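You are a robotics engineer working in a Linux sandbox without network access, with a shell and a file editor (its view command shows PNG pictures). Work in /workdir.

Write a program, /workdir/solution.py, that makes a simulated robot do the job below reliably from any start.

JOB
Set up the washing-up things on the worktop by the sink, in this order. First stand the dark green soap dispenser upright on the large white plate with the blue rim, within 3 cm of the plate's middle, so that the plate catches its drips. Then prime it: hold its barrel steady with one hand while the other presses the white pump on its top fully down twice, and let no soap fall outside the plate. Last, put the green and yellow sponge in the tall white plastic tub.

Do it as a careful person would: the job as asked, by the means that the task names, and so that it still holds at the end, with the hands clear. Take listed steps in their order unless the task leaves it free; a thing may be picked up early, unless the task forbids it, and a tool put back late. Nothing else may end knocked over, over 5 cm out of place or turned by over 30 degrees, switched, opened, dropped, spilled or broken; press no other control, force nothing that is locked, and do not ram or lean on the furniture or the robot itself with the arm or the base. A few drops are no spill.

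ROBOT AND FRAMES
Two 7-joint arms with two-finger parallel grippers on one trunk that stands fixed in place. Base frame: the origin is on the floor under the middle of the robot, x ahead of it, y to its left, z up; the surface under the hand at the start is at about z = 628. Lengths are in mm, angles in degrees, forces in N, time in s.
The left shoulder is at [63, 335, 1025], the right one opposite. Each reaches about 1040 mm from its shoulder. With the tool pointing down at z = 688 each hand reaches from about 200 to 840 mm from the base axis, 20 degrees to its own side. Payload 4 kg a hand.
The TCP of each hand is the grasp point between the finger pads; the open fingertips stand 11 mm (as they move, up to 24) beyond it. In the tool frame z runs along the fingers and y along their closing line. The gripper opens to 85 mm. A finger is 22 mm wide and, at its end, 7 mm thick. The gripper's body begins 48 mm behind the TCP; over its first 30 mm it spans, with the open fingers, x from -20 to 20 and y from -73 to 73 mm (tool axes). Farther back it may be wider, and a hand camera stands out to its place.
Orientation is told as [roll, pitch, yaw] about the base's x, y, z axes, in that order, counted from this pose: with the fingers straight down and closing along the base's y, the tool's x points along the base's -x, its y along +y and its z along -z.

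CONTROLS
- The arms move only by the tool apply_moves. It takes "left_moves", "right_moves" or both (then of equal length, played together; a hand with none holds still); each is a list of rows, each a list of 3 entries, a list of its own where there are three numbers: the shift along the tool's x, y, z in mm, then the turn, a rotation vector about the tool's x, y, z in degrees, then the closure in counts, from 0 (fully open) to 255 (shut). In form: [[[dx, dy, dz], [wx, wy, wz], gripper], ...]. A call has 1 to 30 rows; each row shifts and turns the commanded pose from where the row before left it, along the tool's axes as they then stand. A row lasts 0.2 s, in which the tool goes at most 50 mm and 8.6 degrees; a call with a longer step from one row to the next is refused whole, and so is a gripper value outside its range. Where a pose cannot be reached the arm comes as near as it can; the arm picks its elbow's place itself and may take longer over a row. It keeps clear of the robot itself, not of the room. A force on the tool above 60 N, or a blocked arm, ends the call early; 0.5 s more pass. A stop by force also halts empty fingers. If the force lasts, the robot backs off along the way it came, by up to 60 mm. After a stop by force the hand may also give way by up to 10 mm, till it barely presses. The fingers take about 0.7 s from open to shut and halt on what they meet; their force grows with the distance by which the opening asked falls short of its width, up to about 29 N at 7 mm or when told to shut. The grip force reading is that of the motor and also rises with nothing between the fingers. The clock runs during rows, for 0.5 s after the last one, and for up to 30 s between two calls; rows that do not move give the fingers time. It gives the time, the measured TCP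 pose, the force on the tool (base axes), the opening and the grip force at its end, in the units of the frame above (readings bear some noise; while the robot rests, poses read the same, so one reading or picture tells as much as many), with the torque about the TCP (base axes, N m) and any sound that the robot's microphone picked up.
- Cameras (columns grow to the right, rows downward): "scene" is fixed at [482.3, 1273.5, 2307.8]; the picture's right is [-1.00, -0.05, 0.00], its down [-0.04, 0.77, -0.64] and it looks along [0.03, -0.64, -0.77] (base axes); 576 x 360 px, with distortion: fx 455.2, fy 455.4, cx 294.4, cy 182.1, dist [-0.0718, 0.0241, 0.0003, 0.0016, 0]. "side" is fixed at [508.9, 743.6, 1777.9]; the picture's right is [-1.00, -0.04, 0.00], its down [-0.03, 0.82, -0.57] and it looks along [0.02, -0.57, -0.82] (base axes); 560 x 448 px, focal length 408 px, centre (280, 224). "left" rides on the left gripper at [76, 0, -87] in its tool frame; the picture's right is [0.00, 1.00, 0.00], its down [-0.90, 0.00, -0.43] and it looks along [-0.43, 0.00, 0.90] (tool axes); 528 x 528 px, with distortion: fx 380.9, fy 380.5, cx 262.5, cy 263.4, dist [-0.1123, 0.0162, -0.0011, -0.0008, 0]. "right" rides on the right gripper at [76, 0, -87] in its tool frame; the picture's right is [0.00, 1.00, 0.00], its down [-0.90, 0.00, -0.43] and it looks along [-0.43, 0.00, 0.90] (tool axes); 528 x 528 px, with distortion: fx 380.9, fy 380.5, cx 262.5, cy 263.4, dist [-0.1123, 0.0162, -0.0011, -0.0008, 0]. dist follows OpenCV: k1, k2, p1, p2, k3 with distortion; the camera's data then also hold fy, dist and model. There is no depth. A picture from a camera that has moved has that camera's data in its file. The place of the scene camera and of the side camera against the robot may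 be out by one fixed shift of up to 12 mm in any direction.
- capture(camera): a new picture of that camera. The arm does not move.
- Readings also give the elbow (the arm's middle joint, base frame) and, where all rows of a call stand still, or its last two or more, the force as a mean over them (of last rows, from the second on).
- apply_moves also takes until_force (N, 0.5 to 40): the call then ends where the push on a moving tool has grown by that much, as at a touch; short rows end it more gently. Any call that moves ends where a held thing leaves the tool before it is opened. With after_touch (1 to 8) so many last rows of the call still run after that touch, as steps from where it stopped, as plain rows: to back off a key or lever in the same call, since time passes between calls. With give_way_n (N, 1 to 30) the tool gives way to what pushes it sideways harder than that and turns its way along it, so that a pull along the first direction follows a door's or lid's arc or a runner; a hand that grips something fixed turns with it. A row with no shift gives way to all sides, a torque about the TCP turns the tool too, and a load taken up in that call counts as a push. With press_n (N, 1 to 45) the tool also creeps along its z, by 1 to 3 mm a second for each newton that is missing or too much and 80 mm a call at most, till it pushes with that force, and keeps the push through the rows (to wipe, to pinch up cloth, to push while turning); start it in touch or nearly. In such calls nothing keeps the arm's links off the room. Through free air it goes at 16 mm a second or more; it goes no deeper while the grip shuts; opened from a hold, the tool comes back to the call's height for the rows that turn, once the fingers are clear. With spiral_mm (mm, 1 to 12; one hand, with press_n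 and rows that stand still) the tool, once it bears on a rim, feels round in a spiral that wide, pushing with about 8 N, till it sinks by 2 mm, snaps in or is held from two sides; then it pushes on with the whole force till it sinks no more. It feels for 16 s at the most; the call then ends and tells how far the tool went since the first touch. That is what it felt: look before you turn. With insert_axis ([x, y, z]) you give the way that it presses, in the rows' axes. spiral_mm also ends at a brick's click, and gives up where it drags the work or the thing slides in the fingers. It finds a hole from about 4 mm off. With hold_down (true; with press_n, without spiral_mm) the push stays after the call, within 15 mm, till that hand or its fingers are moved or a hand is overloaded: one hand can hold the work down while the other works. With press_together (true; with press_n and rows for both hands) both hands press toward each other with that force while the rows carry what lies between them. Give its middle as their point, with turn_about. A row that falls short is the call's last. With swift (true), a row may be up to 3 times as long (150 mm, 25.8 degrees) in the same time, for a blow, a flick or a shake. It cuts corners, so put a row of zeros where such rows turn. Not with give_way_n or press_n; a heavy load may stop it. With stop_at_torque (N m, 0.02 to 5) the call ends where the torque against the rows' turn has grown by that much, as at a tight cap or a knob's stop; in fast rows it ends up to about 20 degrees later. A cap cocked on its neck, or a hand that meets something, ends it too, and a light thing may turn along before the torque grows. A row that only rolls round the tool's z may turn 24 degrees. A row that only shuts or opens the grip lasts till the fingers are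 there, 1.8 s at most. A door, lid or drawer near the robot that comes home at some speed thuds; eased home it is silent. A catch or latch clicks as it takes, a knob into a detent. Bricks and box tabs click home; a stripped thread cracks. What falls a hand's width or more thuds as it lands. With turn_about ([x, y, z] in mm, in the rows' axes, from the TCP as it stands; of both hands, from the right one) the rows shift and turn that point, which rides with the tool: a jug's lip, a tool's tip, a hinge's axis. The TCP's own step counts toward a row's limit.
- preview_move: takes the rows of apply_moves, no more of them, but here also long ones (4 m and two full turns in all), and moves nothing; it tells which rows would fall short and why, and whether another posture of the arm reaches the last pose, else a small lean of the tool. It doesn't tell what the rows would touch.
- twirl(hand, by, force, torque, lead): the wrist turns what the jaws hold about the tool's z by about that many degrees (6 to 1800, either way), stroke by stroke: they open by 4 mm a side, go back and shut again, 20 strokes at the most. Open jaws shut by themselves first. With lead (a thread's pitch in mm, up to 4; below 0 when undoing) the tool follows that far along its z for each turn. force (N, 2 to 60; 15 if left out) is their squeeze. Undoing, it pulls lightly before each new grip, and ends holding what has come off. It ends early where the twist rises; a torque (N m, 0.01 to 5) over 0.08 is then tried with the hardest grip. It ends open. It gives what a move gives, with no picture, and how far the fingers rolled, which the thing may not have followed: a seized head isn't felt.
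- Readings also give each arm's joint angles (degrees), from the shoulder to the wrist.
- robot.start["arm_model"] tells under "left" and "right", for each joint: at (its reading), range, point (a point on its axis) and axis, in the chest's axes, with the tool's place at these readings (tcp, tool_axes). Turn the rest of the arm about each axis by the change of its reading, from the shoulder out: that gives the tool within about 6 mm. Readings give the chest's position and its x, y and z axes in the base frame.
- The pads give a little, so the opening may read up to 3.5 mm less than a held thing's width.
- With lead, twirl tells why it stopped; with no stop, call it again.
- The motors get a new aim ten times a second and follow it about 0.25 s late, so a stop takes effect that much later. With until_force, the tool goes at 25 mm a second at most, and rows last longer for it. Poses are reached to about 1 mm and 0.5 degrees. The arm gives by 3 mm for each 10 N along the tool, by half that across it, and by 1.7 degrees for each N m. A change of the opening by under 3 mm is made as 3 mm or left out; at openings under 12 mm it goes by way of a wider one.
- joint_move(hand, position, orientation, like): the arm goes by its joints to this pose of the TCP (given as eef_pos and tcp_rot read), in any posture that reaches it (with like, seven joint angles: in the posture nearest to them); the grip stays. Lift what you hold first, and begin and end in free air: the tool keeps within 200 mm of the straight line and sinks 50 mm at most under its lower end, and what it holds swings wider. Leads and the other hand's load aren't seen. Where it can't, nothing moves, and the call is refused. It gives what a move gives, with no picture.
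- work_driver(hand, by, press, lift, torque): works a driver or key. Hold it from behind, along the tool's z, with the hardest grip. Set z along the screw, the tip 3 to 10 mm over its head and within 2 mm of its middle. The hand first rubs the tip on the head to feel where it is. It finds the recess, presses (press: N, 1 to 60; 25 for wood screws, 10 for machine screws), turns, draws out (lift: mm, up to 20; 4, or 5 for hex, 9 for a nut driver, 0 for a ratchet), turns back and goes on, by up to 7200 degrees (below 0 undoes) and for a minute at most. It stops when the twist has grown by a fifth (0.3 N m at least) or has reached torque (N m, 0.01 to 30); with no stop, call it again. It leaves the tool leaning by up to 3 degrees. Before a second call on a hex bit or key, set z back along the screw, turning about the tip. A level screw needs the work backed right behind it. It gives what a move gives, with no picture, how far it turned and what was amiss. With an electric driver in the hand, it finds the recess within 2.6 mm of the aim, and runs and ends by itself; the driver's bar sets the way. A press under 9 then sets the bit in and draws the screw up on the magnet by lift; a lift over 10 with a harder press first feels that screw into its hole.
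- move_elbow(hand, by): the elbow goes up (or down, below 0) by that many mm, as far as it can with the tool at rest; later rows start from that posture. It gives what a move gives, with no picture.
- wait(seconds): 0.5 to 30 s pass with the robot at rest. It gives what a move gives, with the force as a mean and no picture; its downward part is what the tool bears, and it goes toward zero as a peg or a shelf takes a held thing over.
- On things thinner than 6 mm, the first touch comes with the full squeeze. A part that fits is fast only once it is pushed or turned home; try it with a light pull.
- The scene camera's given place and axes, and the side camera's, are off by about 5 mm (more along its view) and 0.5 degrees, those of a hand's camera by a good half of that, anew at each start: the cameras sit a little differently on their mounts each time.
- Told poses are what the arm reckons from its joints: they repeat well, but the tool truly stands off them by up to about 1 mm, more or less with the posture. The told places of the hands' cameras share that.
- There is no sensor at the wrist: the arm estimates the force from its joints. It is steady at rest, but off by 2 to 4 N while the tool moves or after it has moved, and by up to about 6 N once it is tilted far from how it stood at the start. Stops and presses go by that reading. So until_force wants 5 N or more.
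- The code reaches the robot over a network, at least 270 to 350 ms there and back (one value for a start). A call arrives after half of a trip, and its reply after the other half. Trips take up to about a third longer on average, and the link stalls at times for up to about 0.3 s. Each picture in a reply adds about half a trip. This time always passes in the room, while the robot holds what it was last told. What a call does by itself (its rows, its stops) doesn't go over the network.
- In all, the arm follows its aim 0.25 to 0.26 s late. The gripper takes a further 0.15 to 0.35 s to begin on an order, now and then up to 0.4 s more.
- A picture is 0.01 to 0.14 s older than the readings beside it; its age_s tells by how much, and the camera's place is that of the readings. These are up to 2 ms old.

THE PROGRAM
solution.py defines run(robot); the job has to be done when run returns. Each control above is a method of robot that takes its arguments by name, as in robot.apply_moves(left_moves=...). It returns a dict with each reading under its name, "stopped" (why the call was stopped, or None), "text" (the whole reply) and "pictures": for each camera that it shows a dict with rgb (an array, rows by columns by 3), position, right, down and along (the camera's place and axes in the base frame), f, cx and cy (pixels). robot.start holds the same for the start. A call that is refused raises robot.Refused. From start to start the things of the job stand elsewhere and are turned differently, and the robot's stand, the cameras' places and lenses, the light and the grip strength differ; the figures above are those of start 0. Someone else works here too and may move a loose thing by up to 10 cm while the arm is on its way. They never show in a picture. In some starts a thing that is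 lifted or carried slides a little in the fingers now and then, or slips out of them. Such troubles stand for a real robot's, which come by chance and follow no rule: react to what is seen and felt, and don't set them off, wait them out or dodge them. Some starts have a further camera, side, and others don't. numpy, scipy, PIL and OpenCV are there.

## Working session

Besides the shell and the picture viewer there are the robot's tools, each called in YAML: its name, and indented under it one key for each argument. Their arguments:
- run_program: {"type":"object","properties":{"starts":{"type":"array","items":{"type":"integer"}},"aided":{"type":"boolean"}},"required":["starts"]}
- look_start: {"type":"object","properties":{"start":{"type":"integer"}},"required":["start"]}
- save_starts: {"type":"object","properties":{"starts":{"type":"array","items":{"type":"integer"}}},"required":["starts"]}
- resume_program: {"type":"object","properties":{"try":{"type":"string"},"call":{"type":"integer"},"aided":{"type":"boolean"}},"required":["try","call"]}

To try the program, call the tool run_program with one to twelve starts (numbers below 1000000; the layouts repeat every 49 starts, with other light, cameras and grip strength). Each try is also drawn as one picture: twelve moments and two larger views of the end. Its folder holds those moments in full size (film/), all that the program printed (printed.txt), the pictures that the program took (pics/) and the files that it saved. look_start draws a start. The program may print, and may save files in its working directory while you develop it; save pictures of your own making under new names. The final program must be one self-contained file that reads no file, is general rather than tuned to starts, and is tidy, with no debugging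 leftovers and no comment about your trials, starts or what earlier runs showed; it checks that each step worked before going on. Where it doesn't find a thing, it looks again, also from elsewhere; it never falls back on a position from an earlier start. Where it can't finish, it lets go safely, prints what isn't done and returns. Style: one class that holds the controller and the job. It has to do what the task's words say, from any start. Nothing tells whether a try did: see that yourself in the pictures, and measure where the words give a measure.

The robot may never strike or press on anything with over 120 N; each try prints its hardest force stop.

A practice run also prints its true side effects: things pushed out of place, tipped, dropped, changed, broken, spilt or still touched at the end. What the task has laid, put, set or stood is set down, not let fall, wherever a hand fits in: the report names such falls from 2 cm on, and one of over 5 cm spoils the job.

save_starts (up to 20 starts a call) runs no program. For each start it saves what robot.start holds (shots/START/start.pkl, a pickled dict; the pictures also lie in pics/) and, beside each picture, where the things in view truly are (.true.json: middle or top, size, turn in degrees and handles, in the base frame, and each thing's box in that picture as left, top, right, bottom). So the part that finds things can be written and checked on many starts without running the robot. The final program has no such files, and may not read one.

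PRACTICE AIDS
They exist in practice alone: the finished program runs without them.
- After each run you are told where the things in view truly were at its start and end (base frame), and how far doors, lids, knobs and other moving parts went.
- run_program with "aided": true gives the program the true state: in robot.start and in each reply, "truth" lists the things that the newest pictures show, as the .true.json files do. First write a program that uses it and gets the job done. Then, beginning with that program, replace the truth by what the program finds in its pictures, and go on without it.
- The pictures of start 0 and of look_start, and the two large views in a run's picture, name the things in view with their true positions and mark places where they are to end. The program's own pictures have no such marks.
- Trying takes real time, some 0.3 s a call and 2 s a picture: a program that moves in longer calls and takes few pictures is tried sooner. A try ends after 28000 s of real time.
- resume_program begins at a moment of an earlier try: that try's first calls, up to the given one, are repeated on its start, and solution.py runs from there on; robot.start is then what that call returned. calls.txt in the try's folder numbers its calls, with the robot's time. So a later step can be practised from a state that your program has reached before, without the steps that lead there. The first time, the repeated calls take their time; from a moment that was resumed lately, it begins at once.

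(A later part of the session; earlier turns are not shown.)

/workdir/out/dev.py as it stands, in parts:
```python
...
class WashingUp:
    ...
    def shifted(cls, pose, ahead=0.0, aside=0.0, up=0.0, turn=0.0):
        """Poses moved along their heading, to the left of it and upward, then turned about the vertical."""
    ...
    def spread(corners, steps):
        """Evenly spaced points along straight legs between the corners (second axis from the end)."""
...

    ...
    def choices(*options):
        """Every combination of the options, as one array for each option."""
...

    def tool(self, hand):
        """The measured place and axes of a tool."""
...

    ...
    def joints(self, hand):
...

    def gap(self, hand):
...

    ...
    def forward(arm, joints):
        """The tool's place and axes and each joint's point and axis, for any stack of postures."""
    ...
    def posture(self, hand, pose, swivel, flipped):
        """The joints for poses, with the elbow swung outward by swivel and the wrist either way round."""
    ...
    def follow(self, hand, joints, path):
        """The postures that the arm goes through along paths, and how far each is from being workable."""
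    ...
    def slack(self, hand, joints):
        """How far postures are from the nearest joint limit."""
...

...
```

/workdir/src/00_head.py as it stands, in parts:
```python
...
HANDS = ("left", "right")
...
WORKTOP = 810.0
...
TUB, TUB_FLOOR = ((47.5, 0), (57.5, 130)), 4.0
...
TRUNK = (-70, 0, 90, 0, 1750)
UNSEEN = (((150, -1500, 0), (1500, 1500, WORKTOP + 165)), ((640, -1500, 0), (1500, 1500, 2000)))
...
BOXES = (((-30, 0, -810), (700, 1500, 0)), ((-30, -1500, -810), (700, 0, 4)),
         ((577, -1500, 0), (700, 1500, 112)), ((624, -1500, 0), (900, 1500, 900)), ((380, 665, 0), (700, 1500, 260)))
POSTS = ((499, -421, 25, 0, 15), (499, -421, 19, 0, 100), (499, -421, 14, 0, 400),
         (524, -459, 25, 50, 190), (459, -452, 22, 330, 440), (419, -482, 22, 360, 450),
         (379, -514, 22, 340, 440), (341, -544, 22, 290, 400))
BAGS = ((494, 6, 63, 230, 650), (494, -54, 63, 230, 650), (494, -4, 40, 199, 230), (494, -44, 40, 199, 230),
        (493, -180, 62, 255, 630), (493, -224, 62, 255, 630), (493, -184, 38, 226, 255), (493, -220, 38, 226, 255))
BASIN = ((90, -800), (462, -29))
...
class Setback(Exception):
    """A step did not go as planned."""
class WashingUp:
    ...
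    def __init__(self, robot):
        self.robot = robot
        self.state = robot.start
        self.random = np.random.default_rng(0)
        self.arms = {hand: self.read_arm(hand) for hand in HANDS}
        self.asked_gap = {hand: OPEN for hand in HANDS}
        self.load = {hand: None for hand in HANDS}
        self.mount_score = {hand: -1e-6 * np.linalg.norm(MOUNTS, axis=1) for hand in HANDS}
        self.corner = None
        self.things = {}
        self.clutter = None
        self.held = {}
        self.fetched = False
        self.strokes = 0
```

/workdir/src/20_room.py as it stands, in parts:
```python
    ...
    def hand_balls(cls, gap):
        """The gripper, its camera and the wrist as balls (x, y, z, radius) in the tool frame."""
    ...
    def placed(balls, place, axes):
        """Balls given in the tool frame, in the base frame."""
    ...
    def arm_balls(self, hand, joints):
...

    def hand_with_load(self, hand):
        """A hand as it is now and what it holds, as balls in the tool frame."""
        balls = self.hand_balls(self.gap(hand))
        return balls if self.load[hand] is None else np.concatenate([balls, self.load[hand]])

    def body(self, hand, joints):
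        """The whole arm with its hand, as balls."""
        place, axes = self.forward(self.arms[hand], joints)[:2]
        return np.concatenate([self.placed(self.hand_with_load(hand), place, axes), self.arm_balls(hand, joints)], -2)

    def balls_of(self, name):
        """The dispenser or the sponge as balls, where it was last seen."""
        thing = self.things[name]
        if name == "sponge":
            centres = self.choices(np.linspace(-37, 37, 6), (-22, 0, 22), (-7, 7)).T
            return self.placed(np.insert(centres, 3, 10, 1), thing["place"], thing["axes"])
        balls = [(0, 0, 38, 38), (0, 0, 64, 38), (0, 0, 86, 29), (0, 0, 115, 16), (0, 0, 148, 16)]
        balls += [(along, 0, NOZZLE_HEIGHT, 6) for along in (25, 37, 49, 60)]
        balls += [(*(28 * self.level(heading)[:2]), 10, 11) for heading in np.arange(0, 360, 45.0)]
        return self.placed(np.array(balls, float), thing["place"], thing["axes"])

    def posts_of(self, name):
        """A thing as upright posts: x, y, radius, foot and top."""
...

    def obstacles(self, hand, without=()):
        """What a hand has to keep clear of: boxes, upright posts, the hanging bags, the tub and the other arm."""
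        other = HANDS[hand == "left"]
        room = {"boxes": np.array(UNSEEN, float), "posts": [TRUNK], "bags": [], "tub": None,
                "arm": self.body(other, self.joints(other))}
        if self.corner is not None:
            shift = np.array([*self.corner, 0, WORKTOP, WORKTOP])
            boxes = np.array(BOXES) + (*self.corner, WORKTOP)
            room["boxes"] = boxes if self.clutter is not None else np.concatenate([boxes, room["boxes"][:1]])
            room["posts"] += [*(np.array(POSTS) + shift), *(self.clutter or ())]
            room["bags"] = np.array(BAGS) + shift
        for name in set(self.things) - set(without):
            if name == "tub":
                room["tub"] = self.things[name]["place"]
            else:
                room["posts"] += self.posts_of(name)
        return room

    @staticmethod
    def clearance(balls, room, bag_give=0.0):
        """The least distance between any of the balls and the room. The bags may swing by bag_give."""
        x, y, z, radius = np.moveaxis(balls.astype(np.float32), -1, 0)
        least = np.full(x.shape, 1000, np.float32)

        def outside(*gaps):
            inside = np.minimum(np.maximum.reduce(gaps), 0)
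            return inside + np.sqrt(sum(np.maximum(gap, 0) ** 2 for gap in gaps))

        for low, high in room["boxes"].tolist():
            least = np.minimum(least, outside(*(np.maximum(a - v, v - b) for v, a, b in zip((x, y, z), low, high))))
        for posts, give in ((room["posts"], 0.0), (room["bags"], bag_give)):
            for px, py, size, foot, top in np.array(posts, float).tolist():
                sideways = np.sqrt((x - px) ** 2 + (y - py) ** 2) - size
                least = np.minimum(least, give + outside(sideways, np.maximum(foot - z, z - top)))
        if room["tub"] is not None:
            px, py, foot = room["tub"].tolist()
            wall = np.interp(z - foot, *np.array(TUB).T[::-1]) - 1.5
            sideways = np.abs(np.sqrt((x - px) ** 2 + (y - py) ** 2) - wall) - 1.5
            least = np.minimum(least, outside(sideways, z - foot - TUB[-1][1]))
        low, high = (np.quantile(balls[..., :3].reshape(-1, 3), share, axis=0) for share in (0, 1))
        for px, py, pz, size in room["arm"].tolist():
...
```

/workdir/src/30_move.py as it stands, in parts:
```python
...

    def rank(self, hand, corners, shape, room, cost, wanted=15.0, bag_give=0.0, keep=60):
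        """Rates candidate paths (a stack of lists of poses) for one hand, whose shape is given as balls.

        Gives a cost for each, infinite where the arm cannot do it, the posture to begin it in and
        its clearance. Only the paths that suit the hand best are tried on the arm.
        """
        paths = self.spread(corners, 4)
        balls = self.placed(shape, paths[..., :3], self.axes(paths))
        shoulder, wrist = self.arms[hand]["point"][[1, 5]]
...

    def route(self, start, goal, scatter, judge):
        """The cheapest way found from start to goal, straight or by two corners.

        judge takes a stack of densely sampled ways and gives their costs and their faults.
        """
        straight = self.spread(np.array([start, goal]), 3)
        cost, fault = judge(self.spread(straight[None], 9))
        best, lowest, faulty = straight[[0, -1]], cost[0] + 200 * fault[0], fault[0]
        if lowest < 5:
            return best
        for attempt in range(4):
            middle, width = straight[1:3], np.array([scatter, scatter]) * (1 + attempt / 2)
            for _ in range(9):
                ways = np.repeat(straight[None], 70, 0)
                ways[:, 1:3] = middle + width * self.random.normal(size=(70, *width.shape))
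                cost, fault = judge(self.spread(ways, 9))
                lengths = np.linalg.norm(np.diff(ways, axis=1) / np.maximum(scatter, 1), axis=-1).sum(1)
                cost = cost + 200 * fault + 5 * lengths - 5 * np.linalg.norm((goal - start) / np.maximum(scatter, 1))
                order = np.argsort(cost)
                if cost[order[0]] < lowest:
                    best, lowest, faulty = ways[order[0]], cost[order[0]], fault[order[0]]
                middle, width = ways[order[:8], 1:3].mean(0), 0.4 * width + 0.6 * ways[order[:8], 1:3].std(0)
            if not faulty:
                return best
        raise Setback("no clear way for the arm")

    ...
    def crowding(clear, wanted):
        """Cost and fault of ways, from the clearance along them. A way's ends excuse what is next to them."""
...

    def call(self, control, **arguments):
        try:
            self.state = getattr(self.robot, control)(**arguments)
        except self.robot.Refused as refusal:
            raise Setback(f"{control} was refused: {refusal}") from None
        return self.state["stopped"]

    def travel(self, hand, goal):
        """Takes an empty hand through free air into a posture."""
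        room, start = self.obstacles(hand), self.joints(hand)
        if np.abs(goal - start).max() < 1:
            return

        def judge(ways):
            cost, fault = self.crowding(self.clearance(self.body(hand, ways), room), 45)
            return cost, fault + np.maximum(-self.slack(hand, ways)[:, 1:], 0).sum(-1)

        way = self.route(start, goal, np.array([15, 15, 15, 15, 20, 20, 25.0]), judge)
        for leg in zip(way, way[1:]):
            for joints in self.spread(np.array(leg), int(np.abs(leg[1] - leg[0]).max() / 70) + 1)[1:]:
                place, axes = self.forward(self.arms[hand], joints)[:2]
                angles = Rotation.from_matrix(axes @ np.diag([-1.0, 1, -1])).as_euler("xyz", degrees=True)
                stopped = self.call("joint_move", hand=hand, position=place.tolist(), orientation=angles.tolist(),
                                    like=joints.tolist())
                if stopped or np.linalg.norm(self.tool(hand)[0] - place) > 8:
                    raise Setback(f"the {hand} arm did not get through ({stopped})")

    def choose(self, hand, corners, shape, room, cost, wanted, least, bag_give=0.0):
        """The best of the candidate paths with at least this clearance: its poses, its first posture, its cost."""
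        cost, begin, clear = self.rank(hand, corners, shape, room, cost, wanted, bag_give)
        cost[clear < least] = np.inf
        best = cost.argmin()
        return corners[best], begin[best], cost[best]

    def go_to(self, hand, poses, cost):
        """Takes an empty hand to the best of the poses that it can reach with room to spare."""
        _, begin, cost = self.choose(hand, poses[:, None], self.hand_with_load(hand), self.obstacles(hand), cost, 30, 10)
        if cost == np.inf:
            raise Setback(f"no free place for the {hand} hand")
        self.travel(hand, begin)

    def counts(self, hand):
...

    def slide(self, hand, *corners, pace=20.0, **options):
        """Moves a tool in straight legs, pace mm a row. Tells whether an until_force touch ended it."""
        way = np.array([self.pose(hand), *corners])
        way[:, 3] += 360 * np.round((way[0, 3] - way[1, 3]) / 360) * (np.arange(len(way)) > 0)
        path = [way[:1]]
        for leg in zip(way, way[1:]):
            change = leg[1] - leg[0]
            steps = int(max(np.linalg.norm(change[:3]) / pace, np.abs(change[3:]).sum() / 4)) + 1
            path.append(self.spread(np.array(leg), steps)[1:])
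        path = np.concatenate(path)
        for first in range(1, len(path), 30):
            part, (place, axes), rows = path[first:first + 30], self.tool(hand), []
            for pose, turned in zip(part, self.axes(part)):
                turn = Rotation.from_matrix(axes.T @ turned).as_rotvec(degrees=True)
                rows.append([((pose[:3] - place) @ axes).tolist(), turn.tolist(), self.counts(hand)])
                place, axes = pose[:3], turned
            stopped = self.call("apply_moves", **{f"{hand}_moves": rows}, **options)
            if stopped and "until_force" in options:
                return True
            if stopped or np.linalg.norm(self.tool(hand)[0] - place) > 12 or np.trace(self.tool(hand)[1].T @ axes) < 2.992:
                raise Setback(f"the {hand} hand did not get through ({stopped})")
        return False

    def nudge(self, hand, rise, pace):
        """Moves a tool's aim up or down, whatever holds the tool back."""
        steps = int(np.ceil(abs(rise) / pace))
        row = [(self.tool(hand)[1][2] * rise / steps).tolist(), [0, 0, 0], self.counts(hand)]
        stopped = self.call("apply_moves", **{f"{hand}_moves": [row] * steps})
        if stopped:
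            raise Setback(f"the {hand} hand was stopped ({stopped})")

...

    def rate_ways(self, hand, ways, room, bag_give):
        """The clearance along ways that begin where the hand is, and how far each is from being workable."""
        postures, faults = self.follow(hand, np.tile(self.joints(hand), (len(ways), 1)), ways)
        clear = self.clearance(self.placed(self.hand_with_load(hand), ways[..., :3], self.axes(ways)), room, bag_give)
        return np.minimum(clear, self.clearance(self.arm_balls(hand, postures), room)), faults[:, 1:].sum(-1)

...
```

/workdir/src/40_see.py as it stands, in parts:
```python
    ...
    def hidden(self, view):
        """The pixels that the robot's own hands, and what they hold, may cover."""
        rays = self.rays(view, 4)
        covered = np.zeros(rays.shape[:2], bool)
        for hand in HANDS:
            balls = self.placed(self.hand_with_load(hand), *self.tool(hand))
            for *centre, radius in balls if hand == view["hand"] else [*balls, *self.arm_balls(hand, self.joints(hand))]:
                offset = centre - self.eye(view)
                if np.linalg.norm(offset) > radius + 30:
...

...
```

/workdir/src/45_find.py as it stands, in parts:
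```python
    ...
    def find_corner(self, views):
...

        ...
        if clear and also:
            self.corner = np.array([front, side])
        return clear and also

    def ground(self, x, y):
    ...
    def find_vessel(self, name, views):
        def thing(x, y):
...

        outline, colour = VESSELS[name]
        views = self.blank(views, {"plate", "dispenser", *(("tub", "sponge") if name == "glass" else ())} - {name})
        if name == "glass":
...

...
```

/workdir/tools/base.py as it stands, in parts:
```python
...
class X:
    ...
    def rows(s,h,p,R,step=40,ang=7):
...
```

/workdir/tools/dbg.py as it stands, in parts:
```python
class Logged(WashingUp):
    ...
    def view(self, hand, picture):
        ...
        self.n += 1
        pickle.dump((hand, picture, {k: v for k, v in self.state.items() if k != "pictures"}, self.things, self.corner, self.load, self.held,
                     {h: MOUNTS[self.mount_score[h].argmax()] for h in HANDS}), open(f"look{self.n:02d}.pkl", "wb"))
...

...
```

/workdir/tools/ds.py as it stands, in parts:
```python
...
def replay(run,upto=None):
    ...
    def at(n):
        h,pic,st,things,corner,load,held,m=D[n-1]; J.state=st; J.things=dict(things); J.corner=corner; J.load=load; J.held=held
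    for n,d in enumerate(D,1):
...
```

```bash
cd /workdir; cat > /tmp/edit.py <<'E'
def sub(f,a,b,n=1):
    f='/workdir/'+f; s=open(f).read(); assert s.count(a)>=1,(f,a); open(f,'w').write(s.replace(a,b) if n==0 else s.replace(a,b,n))
def between(f,a,b,new):
    f='/workdir/'+f; s=open(f).read(); i=s.index(a); j=s.index(b,i) if b else len(s); open(f,'w').write(s[:i]+new+s[j:])
E
cp /tmp/edit.py tools/edit.py; cd tools; python - <<'E'
from edit import *
sub('src/00_head.py','''        self.load = {hand: None for hand in HANDS}
''','')
sub('src/00_head.py','''        self.corner = None
''','''        self.corner = None
        self.bags = []
''')
sub('src/00_head.py','''        self.fetched = False
''','''        self.fetched = False
        self.on_plate = False
''')
between('src/20_room.py','    def hand_with_load','    def balls_of','''    def hand_with_load(self, hand):
        """A hand as it is now and what it holds, as balls in the tool frame."""
        balls, (place, axes) = self.hand_balls(self.gap(hand)), self.tool(hand)
        if hand not in self.held:
            return balls
        return np.concatenate([balls, self.placed(self.balls_of(self.held[hand]["name"]), -place @ axes, axes.T)])

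    def body(self, hand, joints):
        """The whole arm with its hand, as balls."""
        place, axes = self.forward(self.arms[hand], joints)[:2]
        return np.concatenate([self.placed(self.hand_balls(self.gap(hand)), place, axes), self.arm_balls(hand, joints)], -2)

''')
between('src/20_room.py','    def obstacles',None,'''    def obstacles(self, hand, without=()):
        """What a hand has to keep clear of: boxes, upright posts, the tub, and the other arm as balls.

        Things can be left out by name, and so can the "bags", the "worktop" and the other "arm".
        """
        other = HANDS[hand == "left"]
        room = {"boxes": list(UNSEEN), "posts": [TRUNK], "tubs": [],
                "balls": [] if "arm" in without else self.body(other, self.joints(other))}
        if self.corner is not None:
            room["boxes"] = [*np.add(BOXES[("worktop" in without):], (*self.corner, WORKTOP)), *UNSEEN[:self.clutter is None]]
            room["posts"] += [*np.add(POSTS, (*self.corner, 0, WORKTOP, WORKTOP)), *(self.clutter or ())]
            room["posts"] += [] if "bags" in without else self.bags
        for name in sorted(set(self.things) - set(without) - {self.held.get(hand, {}).get("name")}):
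            if name == "tub":
                room["tubs"].append(self.things[name]["place"])
            else:
                room["posts"] += self.posts_of(name)
        return room

    @staticmethod
    def clearance(balls, room):
        """The least distance between any of the balls and the room."""
        x, y, z, radius = np.moveaxis(balls.astype(np.float32), -1, 0)
        least = np.full(x.shape, 1000, np.float32)

        def listed(kind):
            return np.array(room.get(kind, ()), float).tolist()

        def outside(*gaps):
            inside = np.minimum(np.maximum.reduce(gaps), 0)
            return inside + np.sqrt(sum(np.maximum(gap, 0) ** 2 for gap in gaps))

        for low, high in listed("boxes"):
            least = np.minimum(least, outside(*(np.maximum(a - v, v - b) for v, a, b in zip((x, y, z), low, high))))
        for px, py, size, foot, top in listed("posts"):
            sideways = np.sqrt((x - px) ** 2 + (y - py) ** 2) - size
            least = np.minimum(least, outside(sideways, np.maximum(foot - z, z - top)))
        for px, py, foot in listed("tubs"):
            wall = np.interp(z - foot, *np.array(TUB).T[::-1]) - 1.5
            sideways = np.abs(np.sqrt((x - px) ** 2 + (y - py) ** 2) - wall) - 1.5
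            least = np.minimum(least, outside(sideways, z - foot - TUB[-1][1]))
        low, high = ([bound(values) for values in (x, y, z)] for bound in (np.min, np.max))
        for px, py, pz, size in listed("balls"):
            if np.all(np.abs(np.clip((px, py, pz), low, high) - (px, py, pz)) < size + 110):
                least = np.minimum(least, np.sqrt((x - px) ** 2 + (y - py) ** 2 + (z - pz) ** 2) - size - 6)
        return (least - radius).min(-1)

    def bag_push(self, balls):
        """How far balls come within a finger's width of the hanging bags, which swing aside when brushed."""
        return np.maximum(8 - self.clearance(balls, {"posts": self.bags}), 0)
''')
between('src/30_move.py','    def rank','    def route','''    def choose(self, hand, corners, shape, room, cost, wanted, least):
        """The best of candidate paths (a stack of lists of poses) for a hand whose shape is given as balls.

        Gives its poses, the posture to begin it in and its cost, which is infinite if there is no path
        with the least clearance that the arm can follow. The paths that suit the hand best are tried first.
        """
        paths = self.spread(corners, 4)
        shoulder, wrist = self.arms[hand]["point"][[1, 5]]
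        span = np.linalg.norm(paths[..., :3] - 309.5 * self.axes(paths)[..., 2] - shoulder, axis=-1)
        cost = cost + 0.5 * np.maximum(span.max(-1) - 690, 0)
        near = (span.max(-1) < np.linalg.norm(wrist - shoulder) - 2) & (span.min(-1) > 255) & (cost < np.inf)
        corners, paths, cost = corners[near], paths[near], cost[near]
        best = None, None, np.inf
        if near.any():
            balls = self.placed(shape, paths[..., :3], self.axes(paths))
            clear = self.clearance(balls, room).min(-1)
            cost = cost + 10 * np.maximum(wanted - clear, 0) ** 1.3 + 4 * self.bag_push(balls).max(-1)
            order = [index for index in np.argsort(cost) if clear[index] >= least][:400]
            for batch in (order[first:first + 50] for first in range(0, len(order), 50)):
                if cost[batch[0]] + 30 < best[2]:
                    postures, strain = self.strain(hand, corners[batch], room)
                    best = min(best, *zip(corners[batch], postures, cost[batch] + strain), key=lambda plan: plan[2])
        return best

    def strain(self, hand, corners, room):
        """For each path, the best posture to begin it in and how awkward that is for the arm.

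        A hand that holds something has to get there in one sweep from where it is.
        """
        swivel, flipped = self.choices((-25, 0, 25, 50), (0, 1)) if hand not in self.held else np.zeros((2, 1))
        first = np.repeat(corners[:, :1], len(swivel), 1)
        if hand in self.held:
            lead = self.spread(np.stack(np.broadcast_arrays(self.pose(hand), first), -2), 16)
            begin = self.follow(hand, np.tile(self.joints(hand), (len(first), 1, 1)), lead)[0][..., -1, :]
        else:
            begin = self.posture(hand, first, swivel, flipped > 0)
        steps = max(4, int(np.abs(np.diff(corners[..., 3:], axis=1)).max(initial=0) / 12))
        postures, faults = self.follow(hand, begin, self.spread(corners, steps)[:, None])
        clear = self.clearance(self.arm_balls(hand, postures), room).min(-1)
        strain = (2 * np.maximum(20 - self.slack(hand, postures).min(-1), 0) + 0.1 * np.abs(swivel) + 15 * flipped
                  + 0.1 * np.abs(postures[..., 0, [2, 4]]).sum(-1) + 2 * np.maximum(40 - clear, 0)
                  + 0.5 * np.abs(np.diff(postures, axis=-2)).max((-1, -2), initial=0))
        strain[(faults.max(-1) > 0) | (clear < 8)] = np.inf
        return postures[np.arange(len(corners)), strain.argmin(1), 0], strain.min(1)

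''')
between('src/30_move.py','    def call','    def travel','''    def call(self, control, **arguments):
        """Works one of the robot's controls, keeps track of what the hands hold and tells why it was stopped."""
        try:
            self.state = getattr(self.robot, control)(**arguments)
        except self.robot.Refused as refusal:
            raise Setback(f"{control} was refused: {refusal}") from None
        for hand, hold in self.held.items():
            place, axes = self.tool(hand)
            self.things[hold["name"]] = {"place": place + axes @ hold["offset"], "axes": axes @ hold["turn"]}
        return self.state["stopped"]

''')
between('src/30_move.py','    def choose(self, hand, corners, shape, room, cost, wanted, least, bag','    def go_to','')
between('src/30_move.py','    def slide','    def nudge','''    def rows(self, hand, path):
        """The rows that take a tool from where it is through poses."""
        (place, axes), rows = self.tool(hand), []
        for pose, turned in zip(path, self.axes(path)):
            turn = Rotation.from_matrix(axes.T @ turned).as_rotvec(degrees=True)
            rows.append([((pose[:3] - place) @ axes).tolist(), turn.tolist(), self.counts(hand)])
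            place, axes = pose[:3], turned
        return {f"{hand}_moves": rows}

    def slide(self, hand, *corners, pace=20.0, **options):
        """Moves a tool in straight legs, pace mm a row. Tells whether an until_force touch ended it.

        A loaded arm sags, so what is left of the way at its end is asked for once more.
        """
        way = np.array([self.pose(hand), *corners])
        way[1:, 3] += 360 * np.round((way[0, 3] - way[1, 3]) / 360)
        path = []
        for leg in zip(way, way[1:]):
            change = leg[1] - leg[0]
            steps = int(max(np.linalg.norm(change[:3]) / pace, np.abs(change[3:]).sum() / 4)) + 1
            path.extend(self.spread(np.array(leg), steps)[1:])
        for part in [*np.array_split(path, (len(path) + 29) // 30), way[-1:]]:
            stopped = self.call("apply_moves", **self.rows(hand, part), **options)
            if stopped and "as much as was asked" in stopped:
                return True
            place, axes = self.tool(hand)
            miss = np.linalg.norm(place - part[-1, :3])
            if stopped or miss > 22 or np.trace(axes.T @ self.axes(part[-1])) < 2.99:
                raise Setback(f"the {hand} hand did not get through ({stopped or 'it fell short'})")
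            if miss < 3 and np.allclose(part[-1], way[-1]):
                break
        return False

''')
between('src/30_move.py','    def rate_ways',None,'''    def rate_ways(self, hand, ways):
        """Along ways that begin where the hand is: clearance, push on the bags, and how unworkable each way is."""
        room = self.obstacles(hand, without=["bags"])
        postures, faults = self.follow(hand, np.tile(self.joints(hand), (len(ways), 1)), ways)
        balls = np.concatenate([self.placed(self.hand_with_load(hand), ways[..., :3], self.axes(ways)),
                                self.arm_balls(hand, postures)], -2)
        return self.clearance(balls, room), self.bag_push(balls), faults[:, 1:].sum(-1)

    def carry(self, hand, goal):
        """Takes a held thing to a pose, as low as it can and over the worktop rather than the basin."""
        start, basin = self.pose(hand), self.corner + np.array(BASIN)

        def judge(ways):
            clear, push, faults = self.rate_ways(hand, ways)
            cost, fault = self.crowding(clear, 24)
            steps = np.linalg.norm(np.diff(ways[..., :3], axis=1), axis=-1)
            exposed = np.all((ways[..., :2] > basin[0]) & (ways[..., :2] < basin[1]), -1) | (ways[..., 0] < self.corner[0] + 30)
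            high = np.maximum(ways[..., 2] - max(start[2], goal[2]), 0)
            return cost + 0.2 * push.sum(-1) + (steps * (0.06 * exposed + 0.001 * high)[:, 1:]).sum(-1), fault + faults

        self.slide(hand, *self.route(start, goal, np.array([70, 70, 25, 20, 4.0]), judge))

    def back_off(self, hand):
        """Draws an empty hand straight out of wherever it is."""
        ahead, aside, up = self.choices((0, -40, -80), (-30, 0, 30), (0, 25, 70, 120))
        start = np.tile(self.pose(hand), (len(up), 1))
        ways = self.spread(np.stack([start, self.shifted(start, ahead, aside, up)], 1), 12)
        clear, push, faults = self.rate_ways(hand, ways)
        if clear[0, 0] < 20 or push[0, 0]:
            cost = 10 * np.maximum(clear[:, 0] - clear.min(1), 0) - np.minimum(clear[:, -1], 30) + push[:, -1] + 100 * faults
            self.slide(hand, ways[np.argmin(cost + 0.05 * np.abs(aside) + 0.02 * (up - ahead)), -1], pace=12)
''')
sub('src/40_see.py','''        """The pixels that the robot's own hands, and what they hold, may cover."""''','''        """The pixels that the robot's own hands and arms may cover."""''')
sub('src/40_see.py','self.placed(self.hand_with_load(hand), *self.tool(hand))','self.placed(self.hand_balls(self.gap(hand)), *self.tool(hand))')
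sub('src/45_find.py','''            self.corner = np.array([front, side])
''','''            self.corner = np.array([front, side])
            self.bags = list(np.add(BAGS, (front, side, 0, WORKTOP, WORKTOP)))
''')
sub('src/45_find.py','''{"plate", "dispenser", *(("tub", "sponge") if name == "glass" else ())} - {name})''','''{"plate", "dispenser", "sponge", *["tub"] * (name == "glass")} - {name})''')
sub('tools/dbg.py','self.corner, self.load, self.held','self.corner, None, self.held')
sub('tools/ds.py','J.load=load; J.held=held','J.held=held if all(isinstance(h,dict) for h in held.values()) else {}')
E
```

```text
(no output)
```

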